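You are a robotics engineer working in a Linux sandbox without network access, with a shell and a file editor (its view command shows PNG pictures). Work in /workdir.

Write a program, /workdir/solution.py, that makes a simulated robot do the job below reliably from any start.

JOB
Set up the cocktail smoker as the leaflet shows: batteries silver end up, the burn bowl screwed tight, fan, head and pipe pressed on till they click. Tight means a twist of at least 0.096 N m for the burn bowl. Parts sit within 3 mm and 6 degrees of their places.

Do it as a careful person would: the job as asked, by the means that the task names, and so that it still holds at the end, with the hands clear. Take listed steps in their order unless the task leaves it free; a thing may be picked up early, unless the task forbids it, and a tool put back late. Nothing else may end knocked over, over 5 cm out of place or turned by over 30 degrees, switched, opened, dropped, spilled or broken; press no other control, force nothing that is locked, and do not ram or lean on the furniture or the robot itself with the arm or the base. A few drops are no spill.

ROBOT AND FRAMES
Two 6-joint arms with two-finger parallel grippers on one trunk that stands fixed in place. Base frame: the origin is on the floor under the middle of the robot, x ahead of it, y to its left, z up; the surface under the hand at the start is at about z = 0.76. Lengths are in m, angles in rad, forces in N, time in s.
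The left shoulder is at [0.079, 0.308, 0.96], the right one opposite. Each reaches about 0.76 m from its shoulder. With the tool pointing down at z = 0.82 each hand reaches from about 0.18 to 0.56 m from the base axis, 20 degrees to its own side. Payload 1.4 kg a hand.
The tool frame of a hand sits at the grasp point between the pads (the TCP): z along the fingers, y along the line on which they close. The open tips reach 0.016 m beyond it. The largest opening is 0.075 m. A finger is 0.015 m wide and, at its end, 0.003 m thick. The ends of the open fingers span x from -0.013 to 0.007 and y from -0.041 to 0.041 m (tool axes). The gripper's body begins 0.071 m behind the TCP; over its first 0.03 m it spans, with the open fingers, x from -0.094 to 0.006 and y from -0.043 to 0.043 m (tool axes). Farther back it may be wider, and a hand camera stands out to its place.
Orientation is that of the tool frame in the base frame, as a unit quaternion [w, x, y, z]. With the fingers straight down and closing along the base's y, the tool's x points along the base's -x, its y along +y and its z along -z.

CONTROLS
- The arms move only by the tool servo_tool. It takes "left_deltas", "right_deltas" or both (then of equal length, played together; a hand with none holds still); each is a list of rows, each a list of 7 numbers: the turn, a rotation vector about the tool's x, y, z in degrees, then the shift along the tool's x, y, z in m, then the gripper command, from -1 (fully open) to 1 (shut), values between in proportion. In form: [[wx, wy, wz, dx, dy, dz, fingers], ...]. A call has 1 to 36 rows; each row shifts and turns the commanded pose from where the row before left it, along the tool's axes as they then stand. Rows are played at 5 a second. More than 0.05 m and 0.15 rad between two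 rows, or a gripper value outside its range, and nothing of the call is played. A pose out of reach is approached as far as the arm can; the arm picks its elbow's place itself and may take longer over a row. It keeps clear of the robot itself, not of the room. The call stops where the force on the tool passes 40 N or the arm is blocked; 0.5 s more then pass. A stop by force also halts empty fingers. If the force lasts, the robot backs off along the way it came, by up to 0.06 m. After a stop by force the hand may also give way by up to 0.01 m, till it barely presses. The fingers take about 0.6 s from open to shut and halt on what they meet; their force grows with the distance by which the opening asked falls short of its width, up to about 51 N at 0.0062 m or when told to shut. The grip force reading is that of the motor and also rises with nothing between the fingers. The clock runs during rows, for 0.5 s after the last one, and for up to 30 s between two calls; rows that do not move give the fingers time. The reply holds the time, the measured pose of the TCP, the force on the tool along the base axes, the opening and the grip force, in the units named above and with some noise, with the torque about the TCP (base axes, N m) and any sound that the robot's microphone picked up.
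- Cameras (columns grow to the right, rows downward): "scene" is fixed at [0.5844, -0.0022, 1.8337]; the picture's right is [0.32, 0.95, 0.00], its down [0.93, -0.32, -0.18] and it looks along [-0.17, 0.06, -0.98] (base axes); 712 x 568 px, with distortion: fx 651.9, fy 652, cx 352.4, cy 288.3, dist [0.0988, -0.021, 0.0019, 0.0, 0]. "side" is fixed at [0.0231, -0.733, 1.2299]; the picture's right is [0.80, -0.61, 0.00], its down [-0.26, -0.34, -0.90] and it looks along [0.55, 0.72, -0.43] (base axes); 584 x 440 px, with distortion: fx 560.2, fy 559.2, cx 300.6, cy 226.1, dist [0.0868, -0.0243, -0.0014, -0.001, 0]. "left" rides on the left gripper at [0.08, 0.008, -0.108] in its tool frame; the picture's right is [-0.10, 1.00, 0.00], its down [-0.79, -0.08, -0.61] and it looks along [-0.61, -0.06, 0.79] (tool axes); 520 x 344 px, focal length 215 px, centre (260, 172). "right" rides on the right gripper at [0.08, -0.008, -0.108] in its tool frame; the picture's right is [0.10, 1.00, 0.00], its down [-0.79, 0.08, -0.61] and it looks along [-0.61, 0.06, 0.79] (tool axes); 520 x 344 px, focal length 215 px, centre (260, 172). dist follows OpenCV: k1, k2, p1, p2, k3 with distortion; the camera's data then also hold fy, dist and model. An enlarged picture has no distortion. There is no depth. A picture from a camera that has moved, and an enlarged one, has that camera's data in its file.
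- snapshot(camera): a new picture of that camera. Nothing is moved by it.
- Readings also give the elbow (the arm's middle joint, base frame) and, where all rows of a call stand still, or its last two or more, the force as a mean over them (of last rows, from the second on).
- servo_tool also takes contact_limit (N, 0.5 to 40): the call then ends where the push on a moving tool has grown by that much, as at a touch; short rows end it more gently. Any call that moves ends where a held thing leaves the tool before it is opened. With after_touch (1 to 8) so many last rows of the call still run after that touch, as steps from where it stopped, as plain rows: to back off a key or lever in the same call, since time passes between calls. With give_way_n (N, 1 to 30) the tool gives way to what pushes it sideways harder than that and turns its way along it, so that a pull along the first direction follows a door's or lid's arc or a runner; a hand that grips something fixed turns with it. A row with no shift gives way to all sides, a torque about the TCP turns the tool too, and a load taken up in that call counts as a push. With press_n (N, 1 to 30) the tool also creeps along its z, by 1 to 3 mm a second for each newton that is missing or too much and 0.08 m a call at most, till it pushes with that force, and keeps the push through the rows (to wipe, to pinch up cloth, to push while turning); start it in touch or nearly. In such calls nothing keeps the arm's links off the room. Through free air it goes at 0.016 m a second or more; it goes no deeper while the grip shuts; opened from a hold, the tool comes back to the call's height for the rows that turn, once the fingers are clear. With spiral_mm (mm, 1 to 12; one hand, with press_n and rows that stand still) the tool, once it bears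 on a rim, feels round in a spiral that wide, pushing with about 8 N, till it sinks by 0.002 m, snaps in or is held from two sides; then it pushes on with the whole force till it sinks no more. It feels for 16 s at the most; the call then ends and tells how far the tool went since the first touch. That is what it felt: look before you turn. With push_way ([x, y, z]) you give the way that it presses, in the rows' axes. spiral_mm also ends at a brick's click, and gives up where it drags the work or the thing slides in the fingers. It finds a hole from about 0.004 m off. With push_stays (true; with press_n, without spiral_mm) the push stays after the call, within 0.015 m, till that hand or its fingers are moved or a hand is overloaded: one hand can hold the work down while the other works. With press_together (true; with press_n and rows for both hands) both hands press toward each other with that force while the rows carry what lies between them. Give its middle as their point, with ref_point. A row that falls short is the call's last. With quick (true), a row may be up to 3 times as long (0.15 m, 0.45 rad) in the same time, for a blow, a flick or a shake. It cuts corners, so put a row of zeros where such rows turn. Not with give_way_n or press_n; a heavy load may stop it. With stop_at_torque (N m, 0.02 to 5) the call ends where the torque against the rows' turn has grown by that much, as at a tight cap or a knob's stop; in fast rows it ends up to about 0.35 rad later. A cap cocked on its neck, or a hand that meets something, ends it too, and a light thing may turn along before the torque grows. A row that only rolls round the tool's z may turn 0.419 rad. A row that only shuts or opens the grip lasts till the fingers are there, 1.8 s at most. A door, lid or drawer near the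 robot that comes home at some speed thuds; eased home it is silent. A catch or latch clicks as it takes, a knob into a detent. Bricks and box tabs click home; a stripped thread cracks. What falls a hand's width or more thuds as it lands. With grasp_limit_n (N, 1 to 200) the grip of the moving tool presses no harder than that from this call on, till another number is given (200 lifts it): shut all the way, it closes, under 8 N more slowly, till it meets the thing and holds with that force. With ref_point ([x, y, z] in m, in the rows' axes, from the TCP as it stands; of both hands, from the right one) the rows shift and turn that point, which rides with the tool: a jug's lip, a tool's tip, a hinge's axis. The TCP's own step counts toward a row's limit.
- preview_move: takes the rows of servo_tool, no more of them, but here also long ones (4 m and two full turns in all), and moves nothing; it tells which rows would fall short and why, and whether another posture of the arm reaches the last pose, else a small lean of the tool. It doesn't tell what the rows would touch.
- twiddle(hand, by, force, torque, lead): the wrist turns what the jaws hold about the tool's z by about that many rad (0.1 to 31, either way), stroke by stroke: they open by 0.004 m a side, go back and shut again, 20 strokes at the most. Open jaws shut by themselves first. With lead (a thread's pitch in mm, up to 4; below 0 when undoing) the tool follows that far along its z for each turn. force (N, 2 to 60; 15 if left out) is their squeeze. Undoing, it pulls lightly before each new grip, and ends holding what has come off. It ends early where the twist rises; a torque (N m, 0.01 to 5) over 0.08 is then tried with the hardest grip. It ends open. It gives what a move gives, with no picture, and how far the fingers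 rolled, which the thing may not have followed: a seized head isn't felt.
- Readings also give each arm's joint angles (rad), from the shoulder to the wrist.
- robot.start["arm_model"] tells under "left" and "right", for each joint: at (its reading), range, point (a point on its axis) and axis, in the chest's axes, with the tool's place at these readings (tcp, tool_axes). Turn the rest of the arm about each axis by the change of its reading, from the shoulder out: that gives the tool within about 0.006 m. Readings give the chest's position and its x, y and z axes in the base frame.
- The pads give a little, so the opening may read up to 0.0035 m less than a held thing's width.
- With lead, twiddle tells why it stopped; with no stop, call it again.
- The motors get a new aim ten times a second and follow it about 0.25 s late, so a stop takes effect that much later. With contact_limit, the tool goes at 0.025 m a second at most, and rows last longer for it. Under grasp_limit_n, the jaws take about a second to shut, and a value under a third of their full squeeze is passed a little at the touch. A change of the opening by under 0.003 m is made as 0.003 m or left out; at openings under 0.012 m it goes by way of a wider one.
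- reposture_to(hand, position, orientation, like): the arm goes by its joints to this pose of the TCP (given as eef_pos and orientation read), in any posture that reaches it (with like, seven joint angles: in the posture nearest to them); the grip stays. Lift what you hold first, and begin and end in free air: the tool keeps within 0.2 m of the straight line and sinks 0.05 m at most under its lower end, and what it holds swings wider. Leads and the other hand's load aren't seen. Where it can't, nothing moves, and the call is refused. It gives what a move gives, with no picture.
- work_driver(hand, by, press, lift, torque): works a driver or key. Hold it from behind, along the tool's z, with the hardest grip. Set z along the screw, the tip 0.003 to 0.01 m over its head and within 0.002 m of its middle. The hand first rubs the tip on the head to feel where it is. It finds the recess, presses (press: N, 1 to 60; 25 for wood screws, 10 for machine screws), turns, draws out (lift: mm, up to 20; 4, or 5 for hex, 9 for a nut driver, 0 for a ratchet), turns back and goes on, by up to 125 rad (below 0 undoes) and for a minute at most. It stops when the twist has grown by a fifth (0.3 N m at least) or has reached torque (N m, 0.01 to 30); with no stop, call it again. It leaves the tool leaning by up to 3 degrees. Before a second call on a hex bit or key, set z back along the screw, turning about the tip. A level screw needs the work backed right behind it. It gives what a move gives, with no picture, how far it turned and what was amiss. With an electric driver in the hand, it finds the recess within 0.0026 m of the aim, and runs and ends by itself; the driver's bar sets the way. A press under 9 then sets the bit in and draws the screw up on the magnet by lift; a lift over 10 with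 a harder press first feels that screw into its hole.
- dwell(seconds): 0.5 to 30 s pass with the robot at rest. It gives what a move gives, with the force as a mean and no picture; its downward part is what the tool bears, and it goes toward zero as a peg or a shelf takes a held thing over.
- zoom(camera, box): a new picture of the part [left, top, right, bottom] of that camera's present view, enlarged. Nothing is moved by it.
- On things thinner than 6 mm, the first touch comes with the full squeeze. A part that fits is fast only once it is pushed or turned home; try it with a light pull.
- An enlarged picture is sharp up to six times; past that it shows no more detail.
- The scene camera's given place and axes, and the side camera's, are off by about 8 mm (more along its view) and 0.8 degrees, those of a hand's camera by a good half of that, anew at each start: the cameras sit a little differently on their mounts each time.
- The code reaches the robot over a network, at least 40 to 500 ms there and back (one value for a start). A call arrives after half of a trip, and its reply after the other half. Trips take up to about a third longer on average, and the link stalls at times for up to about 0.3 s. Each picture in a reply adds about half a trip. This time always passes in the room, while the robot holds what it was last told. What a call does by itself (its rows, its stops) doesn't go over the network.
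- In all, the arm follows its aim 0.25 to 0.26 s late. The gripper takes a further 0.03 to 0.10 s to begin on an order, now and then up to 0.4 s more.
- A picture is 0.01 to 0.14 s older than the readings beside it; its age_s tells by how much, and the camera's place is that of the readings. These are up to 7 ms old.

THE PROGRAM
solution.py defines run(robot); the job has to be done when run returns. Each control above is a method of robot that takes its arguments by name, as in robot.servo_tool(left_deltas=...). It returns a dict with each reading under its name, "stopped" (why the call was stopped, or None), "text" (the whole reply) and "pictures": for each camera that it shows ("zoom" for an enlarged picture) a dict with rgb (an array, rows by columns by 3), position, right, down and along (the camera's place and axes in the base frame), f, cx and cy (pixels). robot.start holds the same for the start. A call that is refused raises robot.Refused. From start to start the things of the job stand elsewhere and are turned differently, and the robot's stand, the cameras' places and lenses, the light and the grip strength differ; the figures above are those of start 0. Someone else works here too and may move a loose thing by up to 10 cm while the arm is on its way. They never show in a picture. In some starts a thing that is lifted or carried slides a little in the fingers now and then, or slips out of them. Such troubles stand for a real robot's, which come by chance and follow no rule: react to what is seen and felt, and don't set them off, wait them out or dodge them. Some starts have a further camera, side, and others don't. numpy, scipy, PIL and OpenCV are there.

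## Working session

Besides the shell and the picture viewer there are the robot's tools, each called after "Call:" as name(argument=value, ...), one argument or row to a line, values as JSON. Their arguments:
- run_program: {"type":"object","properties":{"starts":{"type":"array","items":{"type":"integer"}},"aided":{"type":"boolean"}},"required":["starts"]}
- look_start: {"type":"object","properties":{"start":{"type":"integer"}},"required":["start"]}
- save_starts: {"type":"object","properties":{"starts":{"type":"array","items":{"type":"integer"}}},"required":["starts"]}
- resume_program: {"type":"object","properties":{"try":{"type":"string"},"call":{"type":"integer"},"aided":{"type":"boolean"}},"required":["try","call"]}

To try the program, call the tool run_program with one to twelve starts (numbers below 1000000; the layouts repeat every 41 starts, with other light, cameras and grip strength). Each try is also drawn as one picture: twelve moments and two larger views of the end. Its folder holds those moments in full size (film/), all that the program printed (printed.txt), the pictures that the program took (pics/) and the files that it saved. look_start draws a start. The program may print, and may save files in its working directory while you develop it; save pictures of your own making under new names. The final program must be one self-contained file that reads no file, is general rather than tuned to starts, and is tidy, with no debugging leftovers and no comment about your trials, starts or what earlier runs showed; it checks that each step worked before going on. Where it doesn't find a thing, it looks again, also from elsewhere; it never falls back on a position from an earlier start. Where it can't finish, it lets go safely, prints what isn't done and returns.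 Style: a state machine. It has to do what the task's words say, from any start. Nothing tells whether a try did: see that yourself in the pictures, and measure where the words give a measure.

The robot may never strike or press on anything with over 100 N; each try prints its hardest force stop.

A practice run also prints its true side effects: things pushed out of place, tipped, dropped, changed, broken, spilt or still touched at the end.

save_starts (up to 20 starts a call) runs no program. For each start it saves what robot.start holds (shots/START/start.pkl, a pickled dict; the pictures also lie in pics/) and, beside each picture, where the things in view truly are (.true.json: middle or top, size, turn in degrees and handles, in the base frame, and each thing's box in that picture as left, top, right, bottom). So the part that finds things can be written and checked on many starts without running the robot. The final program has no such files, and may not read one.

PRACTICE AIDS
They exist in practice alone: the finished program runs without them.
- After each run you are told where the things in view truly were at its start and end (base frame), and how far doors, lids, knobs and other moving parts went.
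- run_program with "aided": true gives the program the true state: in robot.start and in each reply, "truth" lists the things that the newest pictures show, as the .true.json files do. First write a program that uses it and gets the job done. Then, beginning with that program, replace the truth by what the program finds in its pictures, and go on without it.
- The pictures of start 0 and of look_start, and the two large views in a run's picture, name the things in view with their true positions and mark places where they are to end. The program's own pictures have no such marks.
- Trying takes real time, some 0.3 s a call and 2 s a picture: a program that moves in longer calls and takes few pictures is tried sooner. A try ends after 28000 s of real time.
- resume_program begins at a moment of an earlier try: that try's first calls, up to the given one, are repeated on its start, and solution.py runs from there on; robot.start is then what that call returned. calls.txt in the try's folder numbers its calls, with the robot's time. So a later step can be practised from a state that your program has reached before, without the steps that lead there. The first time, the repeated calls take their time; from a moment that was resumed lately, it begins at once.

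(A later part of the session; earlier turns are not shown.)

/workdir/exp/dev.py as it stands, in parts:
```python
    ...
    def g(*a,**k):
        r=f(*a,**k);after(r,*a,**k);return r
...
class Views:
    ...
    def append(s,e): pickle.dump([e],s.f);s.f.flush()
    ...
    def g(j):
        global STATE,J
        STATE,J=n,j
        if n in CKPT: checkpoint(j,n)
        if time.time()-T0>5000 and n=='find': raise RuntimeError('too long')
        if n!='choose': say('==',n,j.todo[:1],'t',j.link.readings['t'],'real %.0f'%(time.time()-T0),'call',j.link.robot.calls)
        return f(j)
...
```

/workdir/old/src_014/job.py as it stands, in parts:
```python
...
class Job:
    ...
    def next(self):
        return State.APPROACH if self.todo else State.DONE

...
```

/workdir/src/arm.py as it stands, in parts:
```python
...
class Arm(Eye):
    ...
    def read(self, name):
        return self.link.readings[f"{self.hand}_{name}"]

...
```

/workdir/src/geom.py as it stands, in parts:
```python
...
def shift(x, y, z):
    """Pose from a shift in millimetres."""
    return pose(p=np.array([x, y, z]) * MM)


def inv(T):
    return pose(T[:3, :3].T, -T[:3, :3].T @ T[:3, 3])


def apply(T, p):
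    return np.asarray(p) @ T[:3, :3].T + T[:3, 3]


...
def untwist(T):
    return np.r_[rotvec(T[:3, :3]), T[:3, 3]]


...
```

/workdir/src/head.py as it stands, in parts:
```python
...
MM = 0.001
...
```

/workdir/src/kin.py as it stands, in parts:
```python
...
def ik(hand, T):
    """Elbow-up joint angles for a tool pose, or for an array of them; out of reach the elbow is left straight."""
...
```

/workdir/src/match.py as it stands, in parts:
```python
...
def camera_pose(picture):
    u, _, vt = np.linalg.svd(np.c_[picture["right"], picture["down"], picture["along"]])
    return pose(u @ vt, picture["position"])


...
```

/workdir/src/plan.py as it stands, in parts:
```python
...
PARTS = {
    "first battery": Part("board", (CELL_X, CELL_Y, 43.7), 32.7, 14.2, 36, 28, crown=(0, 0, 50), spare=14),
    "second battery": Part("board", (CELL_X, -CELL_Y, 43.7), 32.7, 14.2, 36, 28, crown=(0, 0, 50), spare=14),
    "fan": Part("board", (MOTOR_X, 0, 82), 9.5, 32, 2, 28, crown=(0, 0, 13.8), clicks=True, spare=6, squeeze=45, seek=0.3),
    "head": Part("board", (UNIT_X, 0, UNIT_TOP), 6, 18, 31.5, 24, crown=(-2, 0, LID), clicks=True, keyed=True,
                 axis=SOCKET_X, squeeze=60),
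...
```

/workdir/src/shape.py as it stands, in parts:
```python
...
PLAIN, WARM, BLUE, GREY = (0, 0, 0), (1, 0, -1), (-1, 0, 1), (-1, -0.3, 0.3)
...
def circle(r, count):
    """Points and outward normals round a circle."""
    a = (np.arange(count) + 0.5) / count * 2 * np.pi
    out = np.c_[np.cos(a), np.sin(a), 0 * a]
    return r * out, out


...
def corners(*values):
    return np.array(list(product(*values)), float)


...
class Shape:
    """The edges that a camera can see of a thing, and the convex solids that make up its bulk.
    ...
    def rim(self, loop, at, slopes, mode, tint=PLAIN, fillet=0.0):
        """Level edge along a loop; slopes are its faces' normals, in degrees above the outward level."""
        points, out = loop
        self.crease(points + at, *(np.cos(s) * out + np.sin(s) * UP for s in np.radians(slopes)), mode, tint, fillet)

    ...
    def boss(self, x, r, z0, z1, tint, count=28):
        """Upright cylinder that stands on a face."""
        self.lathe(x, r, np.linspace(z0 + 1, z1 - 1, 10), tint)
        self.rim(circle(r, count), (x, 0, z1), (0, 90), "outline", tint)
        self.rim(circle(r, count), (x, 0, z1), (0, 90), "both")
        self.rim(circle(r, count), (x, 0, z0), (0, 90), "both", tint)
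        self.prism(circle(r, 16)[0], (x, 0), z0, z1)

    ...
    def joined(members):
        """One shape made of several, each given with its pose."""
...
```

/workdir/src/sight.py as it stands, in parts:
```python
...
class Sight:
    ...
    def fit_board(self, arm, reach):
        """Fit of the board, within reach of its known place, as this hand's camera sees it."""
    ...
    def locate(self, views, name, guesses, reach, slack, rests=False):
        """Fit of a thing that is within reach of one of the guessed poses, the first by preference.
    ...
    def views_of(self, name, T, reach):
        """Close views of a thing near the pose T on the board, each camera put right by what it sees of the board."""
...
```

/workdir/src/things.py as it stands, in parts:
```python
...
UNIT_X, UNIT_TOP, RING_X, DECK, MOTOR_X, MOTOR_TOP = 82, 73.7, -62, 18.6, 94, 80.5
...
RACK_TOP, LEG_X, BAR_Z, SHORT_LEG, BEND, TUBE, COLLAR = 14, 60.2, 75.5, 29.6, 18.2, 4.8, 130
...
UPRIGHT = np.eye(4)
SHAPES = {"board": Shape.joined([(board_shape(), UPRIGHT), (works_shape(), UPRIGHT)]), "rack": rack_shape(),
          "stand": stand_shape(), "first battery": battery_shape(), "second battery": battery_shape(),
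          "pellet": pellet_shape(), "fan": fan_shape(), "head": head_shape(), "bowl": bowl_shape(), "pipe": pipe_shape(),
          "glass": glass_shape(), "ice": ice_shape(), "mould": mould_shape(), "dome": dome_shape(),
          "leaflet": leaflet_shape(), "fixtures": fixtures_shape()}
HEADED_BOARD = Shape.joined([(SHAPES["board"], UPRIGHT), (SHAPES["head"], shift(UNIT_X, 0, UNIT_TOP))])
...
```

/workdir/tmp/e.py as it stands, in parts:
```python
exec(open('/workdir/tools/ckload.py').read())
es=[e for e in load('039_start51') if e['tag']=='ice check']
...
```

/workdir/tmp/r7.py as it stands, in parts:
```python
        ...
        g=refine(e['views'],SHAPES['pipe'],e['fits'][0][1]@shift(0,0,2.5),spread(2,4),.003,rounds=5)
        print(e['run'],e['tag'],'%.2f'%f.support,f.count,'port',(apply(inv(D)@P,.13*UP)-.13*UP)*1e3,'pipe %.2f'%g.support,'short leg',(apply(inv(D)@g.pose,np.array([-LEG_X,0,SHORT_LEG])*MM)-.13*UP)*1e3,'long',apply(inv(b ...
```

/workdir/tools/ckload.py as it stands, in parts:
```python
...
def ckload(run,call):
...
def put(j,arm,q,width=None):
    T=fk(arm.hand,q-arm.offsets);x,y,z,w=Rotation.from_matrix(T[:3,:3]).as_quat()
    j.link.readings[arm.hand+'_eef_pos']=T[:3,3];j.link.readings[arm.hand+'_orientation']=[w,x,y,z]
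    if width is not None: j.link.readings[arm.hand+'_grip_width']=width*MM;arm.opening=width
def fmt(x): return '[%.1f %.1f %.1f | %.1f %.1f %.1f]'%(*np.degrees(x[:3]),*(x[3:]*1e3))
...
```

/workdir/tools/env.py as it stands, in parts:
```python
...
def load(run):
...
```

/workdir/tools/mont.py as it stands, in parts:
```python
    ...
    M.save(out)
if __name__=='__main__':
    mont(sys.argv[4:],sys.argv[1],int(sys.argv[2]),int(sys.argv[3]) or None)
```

```bash
cd /workdir; sed 's/; oard.*//' runs/054_start140/log.txt | cut -c1-200 | head -90
```

```text
== carry ['pipe'] t 1430.9 real 6 call 770
== align ['pipe'] t 1439.7 real 32 call 772
  set board [547.92  30.36 762.55] -90.5
  locate dome 0.67 215 moved [0.1 -1.1 0.1 deg | -0.6 -0.8 -0.6 mm] goal [0.1 -1.1 0.1 deg | -59.9 -0.8 -85.5 mm] 2
  locate pipe 0.73 228 moved [-1.2 -0.3 0.6 deg | -2.0 -4.7 -3.5 mm] goal [-2.3 -0.2 0.2 deg | -5.2 -5.2 34.5 mm] 2
  settle True [-0.1   0.16  0.2 ]
  locate pipe 0.76 228 moved [0.2 0.2 0.4 deg | -2.7 2.0 -0.1 mm] goal [0.1 0.2 0.5 deg | -2.8 1.8 24.6 mm] 2
  settle True [ 0.25 -0.62  0.13]
  locate pipe 0.75 228 moved [-0.1 0.1 0.2 deg | 0.1 -0.4 0.2 mm] goal [-0.1 0.1 -0.0 deg | 0.8 -0.2 24.9 mm] 2
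== insert ['pipe'] t 1478.8 real 136 call 801
    play [-0.3 0.4 0.0 deg | 0.8 -0.9 10.0 mm] F [0.11 0.45 1.79] M [0.03, 0.04, -0.03] w 9.0
      TRUTH insert dome [0.549, 0.085, 0.845] yaw -103.0 tilt 0 z [0.78, 0.91]; pipe [0.547, 0.022, 0.918] yaw -91.0 tilt 2 z [0.875, 0.962]
    play [-0.5 0.5 -0.5 deg | 1.3 -0.9 8.7 mm] F [ 0.89 -0.54  4.24] M [0.09, -0.06, -0.01] w 9.0
      TRUTH insert dome [0.549, 0.084, 0.845] yaw -103.0 tilt 0 z [0.78, 0.91]; pipe [0.547, 0.022, 0.918] yaw -91.0 tilt 2 z [0.874, 0.961]
    play [-0.4 0.8 -0.4 deg | 0.2 -1.4 26.4 mm] F [-0.4  1.4 -2.3] M [-0.02, 0.02, 0.01] w 9.0
      TRUTH insert dome [0.549, 0.085, 0.845] yaw -103.0 tilt 0 z [0.78, 0.91]; pipe [0.546, 0.022, 0.933] yaw -91.0 tilt 2 z [0.889, 0.977]
== align ['pipe'] t 1490.9 real 173 call 804
  set board [546.34  27.76 763.67] -90.8
  locate dome 0.62 189 moved [0.2 -1.1 -0.0 deg | -0.5 -0.8 -0.6 mm] goal [0.2 -1.1 -0.0 deg | -59.8 -0.8 -85.5 mm] 2
  locate pipe 0.74 226 moved [0.6 0.2 -0.1 deg | 2.7 -1.0 -0.9 mm] goal [0.2 1.0 -0.3 deg | 0.1 -0.8 25.5 mm] 2
  settle True [-0.01 -0.21  1.55]
  locate pipe 0.75 231 moved [-0.0 -0.3 -0.1 deg | -0.2 0.2 0.7 mm] goal [0.2 -0.4 0.1 deg | 0.0 0.2 26.8 mm] 2
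== insert ['pipe'] t 1502.5 real 213 call 820
    play [-0.1 -0.0 -0.4 deg | 0.8 -0.4 9.9 mm] F [-0.23  0.35  2.12] M [0.03, 0.0, -0.02] w 9.0
      TRUTH insert dome [0.549, 0.085, 0.845] yaw -103.0 tilt 0 z [0.78, 0.91]; pipe [0.546, 0.022, 0.918] yaw -91.0 tilt 2 z [0.875, 0.962]
    play [-0.2 0.1 -0.8 deg | 1.6 -0.4 7.3 mm] F [ 0.3  -0.85  5.71] M [0.13, 0.01, -0.01] w 9.0
      TRUTH insert dome [0.549, 0.084, 0.845] yaw -103.0 tilt 0 z [0.78, 0.91]; pipe [0.547, 0.022, 0.918] yaw -91.0 tilt 2 z [0.874, 0.961]
    play [-0.1 0.5 -0.6 deg | 0.1 -0.2 26.8 mm] F [-0.4  0.9 -2. ] M [-0.02, -0.01, 0.01] w 9.0
      TRUTH insert dome [0.549, 0.084, 0.845] yaw -103.0 tilt 0 z [0.78, 0.91]; pipe [0.546, 0.022, 0.933] yaw -91.0 tilt 2 z [0.889, 0.977]
== align ['pipe'] t 1514.9 real 251 call 823
  set board [546.27  27.7  763.81] -90.9
  locate dome 0.62 188 moved [0.1 -1.1 0.5 deg | -0.5 -0.9 -0.5 mm] goal [0.1 -1.1 0.5 deg | -59.8 -0.9 -85.4 mm] 2
  locate pipe 0.72 233 moved [0.2 0.6 0.6 deg | -0.1 -0.4 -0.8 mm] goal [0.1 1.1 -0.0 deg | -0.1 -0.6 26.0 mm] 2
  settle True [ 0.12 -0.36  1.56]
  locate pipe 0.76 234 moved [-0.0 -0.2 -0.1 deg | -0.3 0.3 1.2 mm] goal [0.1 -0.2 -0.2 deg | 0.1 -0.9 27.3 mm] 2
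== insert ['pipe'] t 1526.4 real 290 call 839
    play [0.1 -0.2 -0.4 deg | 0.6 -0.3 10.7 mm] F [ 0.43 -0.33  1.32] M [0.02, -0.06, 0.01] w 9.0
      TRUTH insert dome [0.549, 0.084, 0.845] yaw -103.0 tilt 0 z [0.78, 0.91]; pipe [0.546, 0.022, 0.919] yaw -91.0 tilt 1 z [0.876, 0.962]
    play [0.0 -0.0 -0.7 deg | 1.9 -0.8 7.9 mm] F [-0.21 -0.06  5.97] M [0.13, 0.01, 0.02] w 9.0
      TRUTH insert dome [0.549, 0.084, 0.845] yaw -103.0 tilt 0 z [0.78, 0.91]; pipe [0.546, 0.022, 0.918] yaw -91.0 tilt 2 z [0.874, 0.961]
    play [0.1 0.3 -0.7 deg | 1.7 -0.2 26.3 mm] F [-0.3 -0.8 -1.5] M [-0.03, 0.03, -0.03] w 9.0
      TRUTH insert dome [0.549, 0.084, 0.845] yaw -103.0 tilt 0 z [0.78, 0.91]; pipe [0.546, 0.02, 0.933] yaw -91.0 tilt 2 z [0.889, 0.976]
== carry ['pipe'] t 1538.6 real 331 call 842
== align ['pipe'] t 1543.7 real 342 call 844
  set board [547.93  30.46 763.29] -90.5
  locate dome 0.68 195 moved [0.3 -1.2 0.5 deg | -0.3 -0.8 -0.6 mm] goal [0.3 -1.2 0.5 deg | -59.6 -0.8 -85.5 mm] 2
  locate pipe 0.66 218 moved [0.6 0.6 1.0 deg | -0.7 -0.3 -0.4 mm] goal [0.6 0.6 0.9 deg | 0.5 -1.0 39.8 mm] 2
  settle True [ 0.26  0.43 -0.81]
  locate pipe 0.67 226 moved [-0.3 0.1 0.3 deg | -0.0 0.3 1.0 mm] goal [-0.3 0.1 0.4 deg | 0.7 2.1 24.7 mm] 2
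== insert ['pipe'] t 1560.3 real 392 call 862
    play [-0.4 -0.1 0.3 deg | 1.2 2.0 12.0 mm] F [-0.66  0.32  2.56] M [-0.03, 0.04, -0.01] w 9.0
      TRUTH insert dome [0.549, 0.084, 0.845] yaw -103.0 tilt 0 z [0.78, 0.91]; pipe [0.549, 0.022, 0.92] yaw -91.0 tilt 2 z [0.877, 0.962]
    play [-1.8 0.3 -0.1 deg | 0.6 -2.1 -2.1 mm] F [-1.56  2.35  3.49] M [-0.09, 0.01, -0.05] w 9.0
      TRUTH insert dome [0.549, 0.084, 0.845] yaw -103.0 tilt 0 z [0.78, 0.91]; pipe [0.547, 0.023, 0.907] yaw -91.0 tilt 1 z [0.864, 0.95]
    play [-0.1 -0.1 -0.0 deg | 1.8 -1.0 0.8 mm] F [ 3.  -1.1 -0.1] M [-0.03, 0.1, -0.07] w 9.0
      TRUTH insert dome [0.549, 0.084, 0.845] yaw -103.0 tilt 0 z [0.78, 0.91]; pipe [0.547, 0.023, 0.907] yaw -91.0 tilt 1 z [0.864, 0.949]
== press ['pipe'] t 1572.2 real 433 call 865
    play [-0.1 -0.3 -0.6 deg | 3.8 -1.0 -1.3 mm] F [0.79 0.68 3.27] M [-0.04, 0.12, -0.1] w 9.0
      TRUTH press dome [0.549, 0.084, 0.845] yaw -103.0 tilt 0 z [0.78, 0.91]; pipe [0.547, 0.023, 0.907] yaw -91.0 tilt 1 z [0.864, 0.949]
    play [-0.3 -0.4 -0.7 deg | 5.1 -2.1 -2.7 mm] F [0.28 2.43 7.32] M [-0.07, 0.11, -0.1] w 9.0
      TRUTH press dome [0.549, 0.084, 0.845] yaw -103.0 tilt 0 z [0.78, 0.91]; pipe [0.547, 0.023, 0.906] yaw -91.0 tilt 1 z [0.864, 0.949]
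    play [-0.2 -0.7 -0.9 deg | 6.6 -2.5 -4.6 mm] F [0.62 4.53 9.27] M [-0.06, -0.02, -0.09] w 9.0
      TRUTH press dome [0.549, 0.084, 0.845] yaw -103.0 tilt 0 z [0.78, 0.91]; pipe [0.547, 0.023, 0.906] yaw -91.0 tilt 1 z [0.864, 0.948]
    play [-0.4 -0.8 -1.1 deg | 7.5 -3.4 -6.4 mm] F [ 0.17  6.06 12.48] M [-0.08, -0.06, 0.0] w 9.0
      TRUTH press dome [0.549, 0.084, 0.845] yaw -103.0 tilt 0 z [0.78, 0.91]; pipe [0.547, 0.023, 0.906] yaw -91.0 tilt 0 z [0.864, 0.947]
    play [-0.8 -1.0 -1.4 deg | 8.3 -4.5 -8.5 mm] F [ 0.44  6.73 16.25] M [-0.11, 0.02, 0.01] w 9.0
      TRUTH press dome [0.549, 0.084, 0.845] yaw -103.0 tilt 0 z [0.78, 0.91]; pipe [0.547, 0.023, 0.905] yaw -91.0 tilt 0 z [0.864, 0.947]
    play [-0.9 -1.2 -1.5 deg | 9.7 -5.3 -10.5 mm] F [-0.6  10.13 19.3 ] M [-0.13, -0.01, -0.08] w 9.0
      TRUTH press dome [0.549, 0.084, 0.845] yaw -103.0 tilt 0 z [0.78, 0.91]; pipe [0.547, 0.023, 0.905] yaw -91.0 tilt 0 z [0.864, 0.947]
   !! left None ['heard: snap']
    play [-1.5 -0.8 -1.7 deg | 9.2 -8.0 -17.0 mm] F [-0.27  9.95 22.67] M [-0.04, -0.09, 0.01] w 9.0
      TRUTH press dome [0.549, 0.084, 0.845] yaw -103.0 tilt 0 z [0.78, 0.91]; pipe [0.547, 0.024, 0.904] yaw -91.0 tilt 0 z [0.863, 0.946]
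    play [0.2 -1.0 0.0 deg | 2.0 -0.4 -1.9 mm] F [ 0.1  1.1 -1.1] M [-0.09, -0.05, -0.09] w 9.0
      TRUTH press dome [0.549, 0.084, 0.845] yaw -103.0 tilt 0 z [0.78, 0.91]; pipe [0.547, 0.024, 0.904] yaw -91.0 tilt 0 z [0.863, 0.946]
    play [0.1 -1.0 -0.1 deg | 2.3 -0.7 -1.4 mm] F [ 1.   0.  -3.4] M [-0.08, -0.13, -0.01] w 9.0
      TRUTH press dome [0.549, 0.084, 0.845] yaw -103.0 tilt 0 z [0.78, 0.91]; pipe [0.547, 0.024, 0.904] yaw -91.0 tilt 0 z [0.863, 0.946]
== release ['pipe'] t 1596.8 real 562 call 874
      TRUTH release dome [0.549, 0.084, 0.845] yaw -103.0 tilt 0 z [0.78, 0.91]; pipe [0.547, 0.024, 0.904] yaw -91.0 tilt 0 z [0.863, 0.946]
  grip (17.9, 200) 18.0 0.1
      TRUTH release dome [0.549, 0.084, 0.845] yaw -103.0 tilt 0 z [0.78, 0.91]; pipe [0.547, 0.024, 0.904] yaw -91.0 tilt 0 z [0.863, 0.946]
== check ['pipe'] t 1602.0 real 574 call 876
  grip (75.0,) 75.0 0.1
  locate pipe 0.76 221 moved [0.3 0.0 -0.1 deg | 0.2 0.4 -0.2 mm] goal [0.3 0.0 -0.1 deg | 0.2 0.4 -0.2 mm] 2
== finish [] t 1604.5 real 588 call 885
peak MB 131 cpu 15.900385232
end
  first battery[0.0 0.0 0.0 deg | 62.6 10.2 43.7 mm]
  second battery[0.0 0.0 0.0 deg | 62.6 -10.2 43.7 mm]
  fan[0.0 0.0 0.0 deg | 94.0 -0.0 82.0 mm]
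  head[0.0 0.0 0.0 deg | 82.0 0.0 73.7 mm]
```

```bash
cd /workdir && ls runs/054_start140/pics | head -60 | tr '\n' ' '; ls runs/054_start140/pics | wc -l; cat runs/054_start140/pics/$(ls runs/054_start140/pics | grep json | sed -n 3p); sed -n 770,800p runs/054_start140/calls.txt; sed -n 175,254p src/things.py
```

```text
833_left.json 833_left.png 834_zoom.json 834_zoom.png 835_zoom.json 835_zoom.png 836_zoom.json 836_zoom.png 837_right.json 837_right.png 838_zoom.json 838_zoom.png 839_zoom.json 839_zoom.png 840_zoom.json 840_zoom.png 841_zoom.json 841_zoom.png 842_zoom.json 842_zoom.png 848_left.json 848_left.png 849_zoom.json 849_zoom.png 850_zoom.json 850_zoom.png 851_zoom.json 851_zoom.png 852_zoom.json 852_zoom.png 857_left.json 857_left.png 858_zoom.json 858_zoom.png 859_zoom.json 859_zoom.png 860_zoom.json 860_zoom.png 861_zoom.json 861_zoom.png 863_scene.json 863_scene.png 865_scene.json 865_scene.png 867_scene.json 867_scene.png 868_left.json 868_left.png 869_zoom.json 869_zoom.png 870_zoom.json 870_zoom.png 871_zoom.json 871_zoom.png 872_right.json 872_right.png 873_zoom.json 873_zoom.png 874_zoom.json 874_zoom.png 192
{"position": [0.464, 0.0984, 1.0321], "right": [0.5372, -0.0537, 0.8417], "down": [-0.5849, -0.7428, 0.3259], "along": [0.6077, -0.6674, -0.4303], "f": 607.5, "cx": 733.1, "cy": 485.0, "age_s": 0.088}770 1430.9 s servo_tool
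771 1434.8 s servo_tool
772 1439.7 s servo_tool
773 1440.7 s snapshot
774 1441.5 s zoom
775 1442.0 s zoom
776 1442.8 s zoom
777 1443.4 s snapshot
778 1444.2 s zoom
779 1444.8 s zoom
780 1445.5 s zoom
781 1446.4 s zoom
782 1447.0 s zoom
783 1450.3 s servo_tool
784 1453.5 s servo_tool
785 1456.6 s servo_tool
786 1459.7 s servo_tool
787 1462.8 s servo_tool
788 1463.2 s snapshot
789 1464.0 s zoom
790 1464.6 s zoom
791 1465.2 s zoom
792 1465.9 s zoom
793 1469.5 s servo_tool
794 1472.6 s servo_tool
795 1475.7 s servo_tool
796 1478.8 s servo_tool
797 1479.2 s snapshot
798 1480.0 s zoom
799 1480.6 s zoom
800 1481.3 s zoom
    s.solid(np.vstack([circle(55, 16)[0]] + [circle(u, 16)[0] + v * UP for u, v in zip(r[::3], z[::3])]), clear=True)
    return s


def leaflet_shape():
    """Only its bulk, in the board's axes: it stands behind the board like a tent."""
    s = Shape()
    s.solid(np.vstack([corners((-222, 224), (92, 250), [0]), corners((-222, 224), (155, 190), [295])]))
    return s


def fixtures_shape():
    """Bulk of the robot's base plate and of what stands to the right of the table, in the base frame."""
    s = Shape()
    for block in (((-200, 190), (-480, 480), (0, 855)), ((-500, 350), (-900, -470), (0, 930)),
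                  ((350, 1200), (-900, -540), (0, 930)), ((580, 1200), (-900, -480), (0, 1060))):
        s.solid(corners(*block), clear=True)
    return s


def finger_shape(width):
    """The outlines of both fingers as the hand's own camera sees them, in tool axes."""
    s = Shape()
    outer = np.array([[6, 1.61, 14.8], [6.45, 6.22, -12.75], [6.9, 8.6, -19.6], [7.45, 17.9, -42.6]])
    inner = np.array([[-8.1, 0, 14.8], [-17.5, 0, 4.7], [-29, 0, -12.6], [-59.2, 2.8, -42.6]])
    for side in (1, -1):
        for line, out in ((outer, side), (inner, -side)):
            line = (line + [0, width / 2, 0]) * [1, side, 1]
            for a, b in zip(line, line[1:]):
                s.wire(np.linspace(a, b, 10)[1:-1], b - a, [0, out, 0])
        s.wire(corners([4.5], side * (width / 2 + np.array([0.4, 0.8, 1.2])), [15.8]), [0, 1, 0], [0.5, 0, 1])
        s.solid(corners((-25, 7), side * (width / 2 + np.array([0, 10])), (-25, 16)), clear=True)
    return s


def hand_blocks(width):
    """Corners of the blocks that make up a gripper opened to width: fingers, body, motor, camera and its stalk."""
    sections = [corners((back, 6.5), (0, thick), [z]) for z, back, thick in
                ((16, -6, 2), (5, -17, 3.5), (-13, -29, 6.3), (-43, -59, 18), (-66, -90, 30))]
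    blocks = [(np.stack([a, b], 1).reshape(8, 3) + [0, width / 2, 0]) * [1, side, 1]
              for side in (1, -1) for a, b in zip(sections, sections[1:])]
    return blocks + [corners((-94, 8), (-48, 48), (-66, -104)), corners((-90, -8), (-38, 38), (-104, -205)),
                     corners((76, 106), (-24, 24), (-102, -136)), corners((-10, 80), (-12, 12), (-112, -132))]


@lru_cache(None)
def hand_shape(width):
    s = Shape()
    for block in hand_blocks(width):
        s.solid(block)
    return s


def lying(radius, length, taper=0.0):
    return shift(0, 0, radius) @ pose(ry(np.pi / 2 - taper)) @ shift(0, 0, -length / 2)


def capsized(height, lean=0.0):
    return shift(0, 0, height) @ pose(ry(np.pi - lean))


def sideways(height, middle):
    return [shift(0, middle * way, height) @ pose(rx(way * np.pi / 2)) for way in (1, -1)]


UPRIGHT = np.eye(4)
SHAPES = {"board": Shape.joined([(board_shape(), UPRIGHT), (works_shape(), UPRIGHT)]), "rack": rack_shape(),
          "stand": stand_shape(), "first battery": battery_shape(), "second battery": battery_shape(),
          "pellet": pellet_shape(), "fan": fan_shape(), "head": head_shape(), "bowl": bowl_shape(), "pipe": pipe_shape(),
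          "glass": glass_shape(), "ice": ice_shape(), "mould": mould_shape(), "dome": dome_shape(),
          "leaflet": leaflet_shape(), "fixtures": fixtures_shape()}
HEADED_BOARD = Shape.joined([(SHAPES["board"], UPRIGHT), (SHAPES["head"], shift(UNIT_X, 0, UNIT_TOP))])
HOLDERS = {"rack": {"first battery": shift(-52, 0, RACK_TOP), "second battery": shift(0, 0, RACK_TOP),
                    "pellet": shift(52, 0, RACK_TOP)},
           "stand": {"pipe": shift(0, 0, RACK_TOP + 1.3)}, "mould": {"ice": shift(0, 0, 3)}}
TUMBLED = {"first battery": [lying(7.1, 50)], "second battery": [lying(7.1, 50)], "pellet": [lying(7.55, 30)],
           "fan": [capsized(13.8), lying(16, 13)], "bowl": [capsized(26.1), lying(13.25, 26, 0.29), lying(13.45, 26)],
           "head": [capsized(41, 0.17), *sideways(27, 20)], "glass": [lying(27.2, 64, 0.058)], "pipe": sideways(TUBE, 40)}
LEDGES = (("head", 0, 38, 27, LID), ("board", UNIT_X, 38, 27, UNIT_TOP), ("board", 0, 135, 72, DECK),
          ("rack", 0, 79, 26, RACK_TOP), ("stand", 0, 86, 28, RACK_TOP))    # level tops: middle, half sides and height
```

```bash
cd /workdir && cat src/match.py
```

```text
# ---------------------------------------------------------------- fitting edge models to pictures

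Trace = namedtuple("Trace", "pixels normals slopes tints scale")
Fit = namedtuple("Fit", "pose cov support count misfit")


def camera_pose(picture):
    u, _, vt = np.linalg.svd(np.c_[picture["right"], picture["down"], picture["along"]])
    return pose(u @ vt, picture["position"])


class View:
    """A picture without distortion, the pose of its camera, and the shapes known to block it."""

    def __init__(self, picture, camera):
        self.rgb, self.f, self.centre = picture["rgb"], picture["f"], np.array([picture["cx"], picture["cy"]]) - 0.5
        self.size = np.array(self.rgb.shape[1::-1])
        self.camera, self.blockers, self.maps = camera, [], {}

    @property
    def eye(self):
        return self.camera[:3, 3]

    @property
    def detail(self):
        """The fine detail of the picture at half its size, whatever the light."""
        level = self.levels(2)
        return level - cv2.GaussianBlur(level, (0, 0), 2.4)

    def levels(self, shrink):
        small = cv2.resize(self.rgb, None, fx=1 / shrink, fy=1 / shrink, interpolation=cv2.INTER_AREA)
        return np.log(cv2.GaussianBlur(np.float32(small), (0, 0), 0.7) + 25)

    def recoloured(self, rgb):
        view = copy(self)
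        view.rgb, view.maps = rgb, {}
        return view

    def matte(self):
        """The same view with all brightness evened out, in which a glossy thing shows by its colour."""
        rows = (np.log(np.float32(row) + 25) for row in self.rgb)
        return self.recoloured(np.array([np.int16(110 * np.exp(2 * (row - row.mean(1, keepdims=True))) - 25) for row in rows]))

    def changes(self, earlier):
        """The same view, but 1 near the edges that differ from the detail of an earlier view from this place, and else 0."""
        step = np.abs(self.detail - earlier).sum(2)
        least = 9 * np.median(step) + 0.4 * cv2.dilate(np.abs(earlier).sum(2), np.ones((3, 3)))
        return self.recoloured(cv2.resize(cv2.dilate(np.uint8(step > least), np.ones((13, 13))), self.size))

    def project(self, points):
        c = apply(inv(self.camera), points)
        return self.centre + self.f * c[..., :2] / np.maximum(c[..., 2:], 1e-3)

    def ray(self, pixel):
        return unit(self.camera[:3, :3] @ [*(pixel - self.centre) / self.f, 1])

    def inside(self, pixels, border=2):
        return ((pixels >= border) & (pixels <= self.size - 1 - border)).all(-1)

    def colours(self, pixels):
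        flat = np.asarray(pixels, np.float32).reshape(len(pixels), -1, 2)
        got = cv2.remap(self.rgb, flat, None, cv2.INTER_LINEAR, borderMode=cv2.BORDER_REPLICATE)
        return np.float32(got).reshape(*np.shape(pixels)[:-1], -1)

    def trace(self, shape, T, border=2, blocked=True):
        """Pixels and picture normals of the shape's visible edges, and how a twist of T shifts them."""
        points, normals, shows, tints = shape.outline(apply(inv(T), self.eye))
        C = inv(self.camera) @ T
        c = apply(C, points)
        pixels = self.centre + self.f * c[:, :2] / np.maximum(c[:, 2:], 1e-3)
        shows &= (c[:, 2] > 0.02) & self.inside(pixels, border)
        for blocker, B in self.blockers if blocked else ():
            if blocker not in shape.members:
                shows[shows] = ~blocker.hides(apply(inv(B), self.eye), apply(inv(B) @ T, points[shows]), 0.3 * MM)
        points, normals, scale = points[shows], normals[shows], self.f / c[shows, 2]
        across = (normals @ C[:3, :3].T)[:, :2]
        slopes = np.c_[np.cross(points, normals), normals] * (scale / np.linalg.norm(across, axis=1))[:, None]
        return Trace(pixels[shows], unit(across), slopes, tints[shows], scale)

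    def share(self, shape, T):
        """How much of the shape's outline is in the picture and not blocked."""
        return len(self.trace(shape, T).pixels) / (1 + len(self.trace(shape, T, -1000, blocked=False).pixels))

    def edges_near(self, trace, reach):
        """For each traced point, the offsets along its normal of the four best colour steps, and their weights."""
        steps = np.arange(-reach - 3, reach + 4)
        along = np.c_[-trace.normals[:, 1], trace.normals[:, 0]]
        line = trace.pixels[:, None] + steps[:, None] * trace.normals[:, None]
        colour = np.mean([self.colours(line + k * along[:, None]) for k in (-2, -1, 0, 1, 2)], 0)
        slope = ndimage.gaussian_filter1d(colour, 1.0, 1, order=1)
        contrast = slope / (ndimage.gaussian_filter1d(colour, 2.0, 1) + 25)
        size, weight = np.linalg.norm(slope, axis=2), np.linalg.norm(contrast, axis=2)
        weight = weight ** 2 / (weight ** 2 + 0.04 ** 2) * (0.5 + 0.5 * weight / (weight + 0.15))
        weight *= np.where(dots(contrast, trace.tints[:, None]) > 0, 0.15, 1.0)
        a, b, c = size[:, 2:-4], size[:, 3:-3], size[:, 4:-2]
        weight = np.where((b > a) & (b >= c) & self.inside(line[:, 3:-3]), weight[:, 3:-3], 0)
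        offset = steps[3:-3] + np.clip(0.5 * (a - c) / np.minimum(a - 2 * b + c, -1e-6), -0.5, 0.5)
        best = np.argsort(-weight, 1)[:, :4]
        return np.take_along_axis(offset, best, 1), np.take_along_axis(weight, best, 1)

    def responses(self, tint, shrink):
        """How well each place of the shrunk picture suits an edge of this tint, for each of 16 directions."""
        if (tint, shrink) not in self.maps:
            level = self.levels(shrink)
            gx, gy = (cv2.Sobel(level, cv2.CV_32F, *d) / 8 for d in ((1, 0), (0, 1)))
            if any(tint):
                gx, gy = (-(g @ np.float32(unit(tint)))[..., None] for g in (gx, gy))
            total = (gx ** 2 + gy ** 2).sum(2)
            strength, maps = np.sqrt(total) / (np.sqrt(total) + 0.04), []
            for a in np.arange(16) * np.pi / 8:
                g = np.float32(np.cos(a)) * gx + np.float32(np.sin(a)) * gy
                power = ((np.maximum(g, 0) if any(tint) else g) ** 2).sum(2)
                fit = cv2.dilate((power / (total + 1e-9)) ** 3 * strength, np.ones((3, 3), np.uint8))
                maps.append(np.uint8(255 * cv2.GaussianBlur(fit, (0, 0), 1.0)))
            self.maps[tint, shrink] = np.array(maps)
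        return self.maps[tint, shrink]


def sweep(view, shape, poses, reach, grain, best=4, grounded=None):
    """The best few distinct poses among those given, each slid by up to reach across the picture in steps of grain.

    They swing round the camera; or, given a function that sets a pose on its ground or refuses it, they slide level.
    """
    found, level = [], grounded is not None
    if not poses:
        return found
    scale = view.f / max(np.median([apply(inv(view.camera), T[:3, 3])[2] for T in poses]), 0.05)
    shrink = max(int(round(grain * scale)), 1)
    n = int(reach * scale / shrink) + 1
    for T in poses:
        trace = view.trace(shape, T, -n * shrink, blocked=len(poses) < 30)
        if len(trace.pixels) < 12:
            continue
        cells = np.round((trace.pixels + 0.5) / shrink - 0.5).astype(int)
        bins = np.round(np.arctan2(trace.normals[:, 1], trace.normals[:, 0]) * 8 / np.pi).astype(int) % 16
        score = np.zeros((2 * n + 1, 2 * n + 1), np.int32)
        for (u, v), b, tint in zip(cells.tolist(), bins, trace.tints.tolist()):
            top, left = max(n - v, 0), max(n - u, 0)
            part = view.responses(tuple(tint), shrink)[b, v - n + top:max(v + n + 1, 0), u - n + left:max(u + n + 1, 0)]
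            score[top:top + part.shape[0], left:left + part.shape[1]] += part
        middle = apply(T, shape.middle)
        pixel = view.project(middle) if level else trace.pixels.mean(0)
        for _ in range(2):
            v, u = np.unravel_index(score.argmax(), score.shape)
            ray = view.ray(pixel + shrink * np.array([u - n, v - n]))
            if not level:
                found.append((score[v, u] / len(bins), turned(T, rot(np.cross(view.ray(pixel), ray)), view.eye)))
            elif ray[2] < -0.05:
                found.append((score[v, u] / len(bins), moved(T, view.eye + ray * (middle - view.eye)[2] / ray[2] - middle)))
            score[max(v - 4, 0):v + 5, max(u - 4, 0):u + 5] = 0
    tried, kept = [], []
    for _, T in sorted(found, key=lambda x: -x[0]):
        if len(kept) < best and all(gap(T, K)[0] > 3 * grain or gap(T, K)[1] > 0.2 for K in tried):
            S = grounded(T) if level else T
            if S is not None:
                tried.append(T)
                kept.append(S)
    return kept


def refine(views, shape, T, cov, reach, prior=None, rounds=3):
    """Pulls the pose T onto the edges in the views, within reach, under a prior pose of covariance cov."""
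    prior, stiffness = T if prior is None else prior, np.linalg.inv(cov)
    for k in range(rounds):
        found = []
        for view in views:
            trace = view.trace(shape, T)
            if len(trace.pixels):
                span = max(reach * np.median(trace.scale) / 2 ** k, 3.0)
                offset, weight = view.edges_near(trace, int(min(span * 1.3, 45)) + 1)
                found.append((trace.slopes, offset, weight, np.full((len(offset), 1), span / 2)))
        if sum(len(f[0]) for f in found) < 12:
            return Fit(T, cov, 0.0, 0, 0.0)
        slopes, offsets, weights, widths = map(np.concatenate, zip(*found))
        drift, x = untwist(inv(prior) @ T), np.zeros(6)
        for step in range(12):
            width = np.maximum(widths * 0.85 ** step, 0.8)
            likely = weights * np.exp(-0.5 * ((offsets - (slopes @ x)[:, None]) / width) ** 2)
            share = likely / (likely.sum(1, keepdims=True) + 0.08) / (2 * width) ** 2
            info = slopes.T @ (slopes * share.sum(1, keepdims=True))
            x = np.linalg.solve(info + stiffness, slopes.T @ (share * offsets).sum(1) - stiffness @ drift)
        T = T @ twist(x)
    support = (np.minimum(weights * 2, 1) * np.exp(-0.5 * ((offsets - (slopes @ x)[:, None]) / 1.2) ** 2)).max(1)
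    drift = untwist(inv(prior) @ T)
    return Fit(T, np.linalg.inv(info + stiffness), support.mean(), len(support), np.sqrt(drift @ stiffness @ drift))


def best_fit(fits):
    return max(fits, key=lambda fit: fit.support, default=Fit(np.eye(4), np.eye(6), 0.0, 0, 0.0))


def mosaic(tiles):
    """One picture from enlarged parts of the same camera's view."""
    f = np.mean([tile["f"] for tile in tiles])
    spans = np.array([[(np.array(corner) - [t["cx"], t["cy"]]) * f / t["f"] for corner in ((0, 0), t["rgb"].shape[1::-1])]
                      for t in tiles])
    centre = -spans[:, 0].min(0)
    size = tuple(int(v) for v in spans[:, 1].max(0) + centre)
    rgb = np.zeros((size[1], size[0], 3), np.uint8)
    for tile, span in zip(tiles, spans):
        k = f / tile["f"]
        warp = np.c_[k * np.eye(2), span[0] + centre + (k - 1) / 2]
        cv2.warpAffine(tile["rgb"], warp, size, rgb, cv2.INTER_LINEAR, cv2.BORDER_TRANSPARENT)
    return {"rgb": rgb, "f": f, "cx": centre[0], "cy": centre[1]}
```

```bash
cd /workdir && cat tools/ckload.py; sed -n 1,60p src/room.py; ls runs/054_start140/*.pkl; sed -n '/def joined/,/return/p;/def boss/,/^$/p' src/shape.py
```

```text
exec(open('/workdir/tools/env.py').read())
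class Fake:
    class Refused(Exception): pass
def ckload(run,call):
    c=pickle.load(open(f'/workdir/runs/{run}/ck_{call}.pkl','rb'))
    for p in c['start']['pictures'].values(): p['rgb']=np.zeros(p['rgb'],np.uint8)
    r=Fake();r.start=c['start'];j=Job(r);j.link.readings=c['readings']
    def un(x):
        if isinstance(x,tuple) and len(x) and isinstance(x[0],str):
            if x[0]=='@cnt': return Counter({State[k]:v for k,v in x[1].items()})
            if x[0]=='@arm': return j.arms[x[1]]
            if x[0]=='@nt': return globals()[x[1]](*[un(v) for v in x[2]])
        return x
    for h,a in j.arms.items(): a.__dict__.update(c['arms'][h])
    j.places.update(c['places']);j.sight.scene.mount=c['scene']
    j.__dict__.update({k:un(v) for k,v in c['job'].items() if k!='clicked'})
    if 'head' not in j.todo: j.sight.landmark=HEADED_BOARD
    return j
def put(j,arm,q,width=None):
    T=fk(arm.hand,q-arm.offsets);x,y,z,w=Rotation.from_matrix(T[:3,:3]).as_quat()
    j.link.readings[arm.hand+'_eef_pos']=T[:3,3];j.link.readings[arm.hand+'_orientation']=[w,x,y,z]
    if width is not None: j.link.readings[arm.hand+'_grip_width']=width*MM;arm.opening=width
def fmt(x): return '[%.1f %.1f %.1f | %.1f %.1f %.1f]'%(*np.degrees(x[:3]),*(x[3:]*1e3))
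def ht(T): return '-' if T is None else '(%.0f %.0f)'%(np.degrees(np.arctan2(T[1,2],T[0,2])),np.degrees(np.arccos(-T[2,2])))
def segs(hand,q):
    T,p,_=chain(hand,q)
    return dict(upper=(p[1],p[2]),fore=(p[2],p[3]),wrist=(p[3],p[4]),motor=(p[4],apply(T,[-.044,0,-.08])),cam=(apply(T,[.09,0,-.12]),apply(T,[0,0,-.12])),fing=(apply(T,[-.044,0,-.08]),T[:3,3]))
def sdist(a,b):
    A=np.linspace(*a,15);B=np.linspace(*b,15);return np.linalg.norm(A[:,None]-B,axis=2).min()
def near(a,qa,b,qb,n=3):
    A,B=segs(a,qa),segs(b,qb)
    return ' '.join('%d %s-%s'%x for x in sorted((round(sdist(A[i],B[k])*1e3),i,k) for i in A for k in B if not(i==k=='fing'))[:n])
def parkq(a):
    spot=np.array([.2,.44*SIDE[a.hand],1.08]);return ik(a.hand,pose(tool_axes(bearing(a.hand,spot),.55),spot))


# ---------------------------------------------------------------- keeping clear

FAR = 0.06
DETOURS = ((0, 0, 0), (0.04, 0, 0), (0.08, 0, 0), (0.08, 0.05, 0), (0.02, 0, 0.08), (0.12, 0.03, 0),
           (0.02, 0.14, 0), (0.12, 0.09, 0), (0.08, 0.03, 0.1), (0.17, 0.07, 0),
           (0.22, 0.12, 0))    # up, toward the shoulder, to the arm's own side


def skin(block, step):
    """Points over the faces of a block that is given by its eight corners."""
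    block = block.reshape(2, 2, 2, 3)
    sizes = [np.linalg.norm(np.diff(block, axis=k), axis=-1).max() for k in range(3)]
    grid = np.array(list(product(*[np.linspace(0, 1, int(size / step) + 2) for size in sizes])))
    grid = grid[((grid == 0) | (grid == 1)).any(1)]
    return np.einsum("ni,nj,nk,ijkd->nd", *np.stack([1 - grid, grid], -1).transpose(1, 0, 2), block)


@lru_cache(None)
def hand_skin(width):
    return np.vstack([skin(block, np.clip(4 - block[:, 2].max() / 6, 4, 14)) for block in hand_blocks(width)]) * MM


def headroom(points, tools):
    """How far the points of a hand are from coming too near the table, at a tool pose or at each of several."""
    return (tools[..., 2, :3] @ points.T + tools[..., 2, 3:] - TABLE + np.clip(points[:, 2], -0.01, 0.012)).min(-1)


class Room:
    """Where the things stand, and ways for the hands among them."""

    def __init__(self, arms):
        self.arms, self.places = arms, {}

    def standing(self):
        return {name: (SHAPES[name], T) for name, T in {"fixtures": UPRIGHT, **self.places}.items()}

    def bodies(self, but=None):
        """Shapes and poses of the standing things, and of the hands and their loads save for the arm but."""
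        found = self.standing()
        for arm in self.arms.values():
            if arm is not but:
                found[arm.hand] = hand_shape(round(max(arm.width, 0))), arm.tool
                if arm.load:
                    found[arm.load] = SHAPES[arm.load], arm.tool @ arm.hold
        return found

    def ground(self, shape, point, eye):
        """Height at which the line of sight through a point first meets a top that is wide enough for a shape to stand on."""
        for name, x, a, b, height in LEDGES:
            if name in self.places and shape.box[1, 0] < b * MM:
                top = self.places[name] @ shift(x, 0, height)
                met = eye + (point - eye) * (eye[2] - top[2, 3]) / (eye[2] - point[2])
                if (np.abs(apply(inv(top), met)[:2]) / MM < [a + 3, b + 3]).all():
                    return top[2, 3]
        return TABLE

    @staticmethod
    def clearance(points, bodies):
runs/054_start140/ck_770.pkl
runs/054_start140/ck_842.pkl
runs/054_start140/ck_865.pkl
runs/054_start140/ck_876.pkl
runs/054_start140/ck_885.pkl
runs/054_start140/views.pkl
    def boss(self, x, r, z0, z1, tint, count=28):
        """Upright cylinder that stands on a face."""
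        self.lathe(x, r, np.linspace(z0 + 1, z1 - 1, 10), tint)
        self.rim(circle(r, count), (x, 0, z1), (0, 90), "outline", tint)
        self.rim(circle(r, count), (x, 0, z1), (0, 90), "both")
        self.rim(circle(r, count), (x, 0, z0), (0, 90), "both", tint)
        self.prism(circle(r, 16)[0], (x, 0), z0, z1)

    def joined(members):
        """One shape made of several, each given with its pose."""
        whole = Shape()
        for shape, T in members:
            at = pose(T[:3, :3], T[:3, 3] / MM)

            def carry(seen, at=at):
                def carried(eye):
                    points, normals, shows = seen(apply(inv(at), eye))
                    return apply(at, points), normals @ at[:3, :3].T, shows
```

```bash
cd /workdir && cat > tmp/q1.py <<'E'
exec(open('/workdir/tools/ckload.py').read())
import glob
from PIL import Image
def pics(run):
    out=[]
    for f in sorted(glob.glob(f'runs/{run}/pics/*.json'),key=lambda f:int(os.path.basename(f).split('_')[0])):
        p=json.load(open(f));p['file']=f[:-4]+'png';p['kind']=f.split('_')[-1][:-5];p['n']=int(os.path.basename(f).split('_')[0]);out.append(p)
    return out
def rgb(p): return dict(p,rgb=np.array(Image.open(p['file']).convert('RGB')))
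j=ckload('054_start140',842);s=j.sight;L,R=j.arms['left'],j.arms['right']
def place(arm,p): put(j,arm,ik(arm.hand,camera_pose(p)@inv(arm.given_mount))+arm.offsets)
collar=Shape();collar.boss(0,12,110,COLLAR,WARM);collar.rim(circle(7.2,20),(0,0,COLLAR),(135,90),'any')
MARKS={'plain':HEADED_BOARD,
 'collar':Shape.joined([(SHAPES['board'],UPRIGHT),(SHAPES['head'],shift(UNIT_X,0,UNIT_TOP)),(collar,shift(RING_X,0,DECK))]),
 'dome':Shape.joined([(SHAPES['board'],UPRIGHT),(SHAPES['head'],shift(UNIT_X,0,UNIT_TOP)),(SHAPES['dome'],shift(RING_X,0,DECK))])}
MARKS['collar'].members=[*MARKS['collar'].members,SHAPES['dome']]
if __name__=='__main__':
  P=pics('054_start140')
  B0=j.places['board'].copy()
  for key,mark in MARKS.items():
    s.landmark=mark;print('##',key);right=None
    idx=[i for i,p in enumerate(P) if p['kind']=='left']
    for i,nx in zip(idx,idx[1:]+[len(P)]):
        grp=[p for p in P[i:nx] if p['kind']!='scene']
        place(L,grp[0]);q=iter(grp[:3]);L.picture=lambda box=None:rgb(next(q))
        last=nx==len(P)
        put(j,L,L.joints,75 if last else 9);L.load=None if last else 'pipe'
        f=s.fit_board(L,0.012);s.boards[L]=L.camera,f.pose
        k=[n for n,p in enumerate(grp) if p['kind']=='right']
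        if k:
            place(R,grp[k[0]]);q=iter(grp[k[0]:]);R.picture=lambda box=None:rgb(next(q));g=s.fit_board(R,0.012);s.boards[R]=R.camera,g.pose
        q=iter(grp[-2:] if not last else [grp[3],grp[-1]]);L.picture=R.picture=lambda box=None:rgb(next(q))
        G=j.places['head']@shift(*PARTS['pipe'].seat)
        H=G if last else j.held
        fit=s.locate(s.views_of('pipe',H,0.005),'pipe',[H],0.01,2)
        z=apply(fit.pose,corners((-66,66),(-5,5),(0,82.6))*MM)[:,2]-G[2,3]
        print(grp[0]['n'],'B %.2f'%f.support,f.count,'cam moved',(inv(f.pose)@L.camera-inv(B0)@L.camera)[:3,3]*1e3,'R %.2f'%g.support,(inv(g.pose)@R.camera-inv(B0)@R.camera)[:3,3]*1e3,'pipe %.2f'%fit.support,fmt(untwist(inv(G)@fit.pose)),'z %.1f %.1f'%(z.min()*1e3,z.max()*1e3-82.6))
E
time python tmp/q1.py
```

```text
## plain
833 B 0.69 527 cam moved [-1.59 -2.03 -3.73] R 0.73 [3.41 1.41 0.59] pipe 0.70 [-2.2 -0.2 0.5 | -6.0 -5.5 34.6] z 34.1 34.9
848 B 0.71 523 cam moved [-3.48 -0.68 -3.98] R 0.73 [3.41 1.41 0.59] pipe 0.76 [0.1 0.2 0.8 | -3.7 1.5 24.6] z 24.4 24.8
857 B 0.72 514 cam moved [-3.52 -0.53 -3.82] R 0.73 [3.41 1.41 0.59] pipe 0.74 [-0.1 0.1 0.4 | -0.2 -0.5 24.9] z 24.8 25.0
868 B 0.72 522 cam moved [-2.94 -0.77 -4.73] R 0.73 [3.41 1.41 0.55] pipe 0.73 [0.2 1.0 0.2 | -0.7 -1.3 25.5] z 24.4 26.7
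879 B 0.71 522 cam moved [-3.59 -0.66 -4.02] R 0.73 [3.41 1.41 0.55] pipe 0.74 [0.2 -0.5 0.5 | -0.8 -0.2 26.8] z 26.2 27.3
890 B 0.71 527 cam moved [-2.96 -0.85 -4.75] R 0.73 [3.46 1.56 0.49] pipe 0.72 [0.1 1.1 0.3 | -0.9 -0.9 25.9] z 24.7 27.2
901 B 0.71 519 cam moved [-3.25 -0.46 -3.65] R 0.73 [3.46 1.56 0.49] pipe 0.76 [0.0 -0.2 0.2 | -0.6 -1.3 27.3] z 27.0 27.5
914 B 0.71 512 cam moved [-1.27 -2.16 -4.31] R 0.76 [ 5.82  1.5  -0.27] pipe 0.67 [0.6 0.6 1.4 | -0.3 -1.5 39.8] z 39.1 40.5
927 B 0.70 506 cam moved [-1.15 -1.66 -3.83] R 0.76 [ 5.82  1.5  -0.27] pipe 0.67 [-0.4 0.0 0.9 | -0.1 1.5 24.7] z 24.6 24.8
961 B 0.75 420 cam moved [ 2.83  0.86 -0.2 ] R 0.75 [4.45 1.54 3.76] pipe 0.76 [0.1 -1.8 -2.6 | 1.1 2.7 -2.2] z -4.2 -0.2
## collar
833 B 0.67 654 cam moved [ 5.17 -0.48 -0.35] R 0.71 [3.35 1.44 0.62] pipe 0.69 [-1.6 1.2 -0.2 | -5.2 -5.0 36.6] z 35.1 38.0
848 B 0.69 631 cam moved [ 2.96  0.43 -0.63] R 0.71 [3.35 1.44 0.62] pipe 0.76 [1.2 2.6 2.0 | -2.4 -0.2 28.2] z 25.1 31.1
857 B 0.68 603 cam moved [ 3.    0.45 -0.61] R 0.71 [3.35 1.44 0.62] pipe 0.79 [0.7 2.1 1.4 | 0.5 -2.0 27.8] z 25.3 30.3
868 B 0.70 613 cam moved [ 3.21  0.71 -1.72] R 0.70 [3.37 1.45 0.55] pipe 0.75 [0.8 2.3 -0.1 | -0.0 -1.2 27.5] z 24.8 30.2
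879 B 0.69 608 cam moved [ 3.    0.67 -0.64] R 0.70 [3.37 1.45 0.55] pipe 0.72 [1.4 2.2 1.8 | 0.4 -2.0 30.4] z 27.8 32.9
890 B 0.70 611 cam moved [ 3.13  0.67 -1.73] R 0.70 [3.46 1.53 0.49] pipe 0.75 [0.7 2.6 0.5 | -0.4 -1.4 28.3] z 25.3 31.3
901 B 0.68 609 cam moved [ 2.71  0.94 -0.57] R 0.70 [3.46 1.53 0.49] pipe 0.71 [0.6 1.6 0.7 | -0.4 -2.1 29.7] z 27.8 31.5
914 B 0.69 606 cam moved [ 5.31 -0.43 -1.12] R 0.73 [ 5.75  1.52 -0.23] pipe 0.70 [0.6 1.7 1.5 | 0.8 -2.1 42.0] z 40.0 44.0
927 B 0.69 589 cam moved [ 4.55 -0.3  -0.66] R 0.73 [ 5.75  1.52 -0.23] pipe 0.71 [-0.1 1.3 0.8 | 0.4 1.3 26.7] z 25.2 28.2
961 B 0.75 472 cam moved [ 3.54  0.71 -0.23] R 0.73 [4.38 1.61 3.82] pipe 0.78 [0.1 0.1 0.4 | -0.4 -0.4 -0.4] z -0.5 -0.3
## dome
833 B 0.67 700 cam moved [ 5.13 -0.6  -0.38] R 0.69 [3.57 1.58 0.57] pipe 0.70 [-1.6 1.1 -0.2 | -5.1 -5.1 36.6] z 35.1 38.0
848 B 0.68 678 cam moved [ 2.91  0.4  -0.7 ] R 0.69 [3.57 1.58 0.57] pipe 0.76 [1.2 2.5 2.0 | -2.3 -0.2 28.1] z 25.1 31.0
857 B 0.68 649 cam moved [ 2.95  0.45 -0.65] R 0.69 [3.57 1.58 0.57] pipe 0.79 [0.7 2.2 1.5 | 0.4 -2.0 27.9] z 25.3 30.4
868 B 0.70 660 cam moved [ 3.17  0.69 -1.76] R 0.69 [3.63 1.56 0.49] pipe 0.75 [0.8 2.3 -0.1 | -0.1 -1.3 27.5] z 24.8 30.2
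879 B 0.68 653 cam moved [ 2.95  0.58 -0.67] R 0.69 [3.63 1.56 0.49] pipe 0.73 [1.3 2.1 1.8 | 0.4 -2.0 30.4] z 27.8 32.9
890 B 0.68 657 cam moved [ 3.09  0.67 -1.79] R 0.69 [3.62 1.77 0.4 ] pipe 0.75 [0.7 2.6 0.4 | -0.4 -1.3 28.3] z 25.2 31.2
901 B 0.67 653 cam moved [ 2.67  0.89 -0.56] R 0.69 [3.62 1.77 0.4 ] pipe 0.71 [1.1 2.7 2.2 | -0.1 -3.7 31.0] z 27.9 34.1
914 B 0.68 648 cam moved [ 5.28 -0.54 -1.13] R 0.71 [ 5.87  1.45 -0.16] pipe 0.70 [0.7 1.8 1.5 | 0.8 -2.1 42.1] z 40.0 44.1
927 B 0.68 634 cam moved [ 4.57 -0.34 -0.6 ] R 0.71 [ 5.87  1.45 -0.16] pipe 0.70 [-0.1 1.3 0.8 | 0.4 1.3 26.7] z 25.3 28.2
961 B 0.72 523 cam moved [ 3.44  0.72 -0.26] R 0.72 [4.67 1.95 3.35] pipe 0.77 [0.2 0.2 0.5 | -0.5 -0.5 -0.4] z -0.5 -0.2
real	0m21.992s
user	0m21.073s
sys	0m0.460s
```

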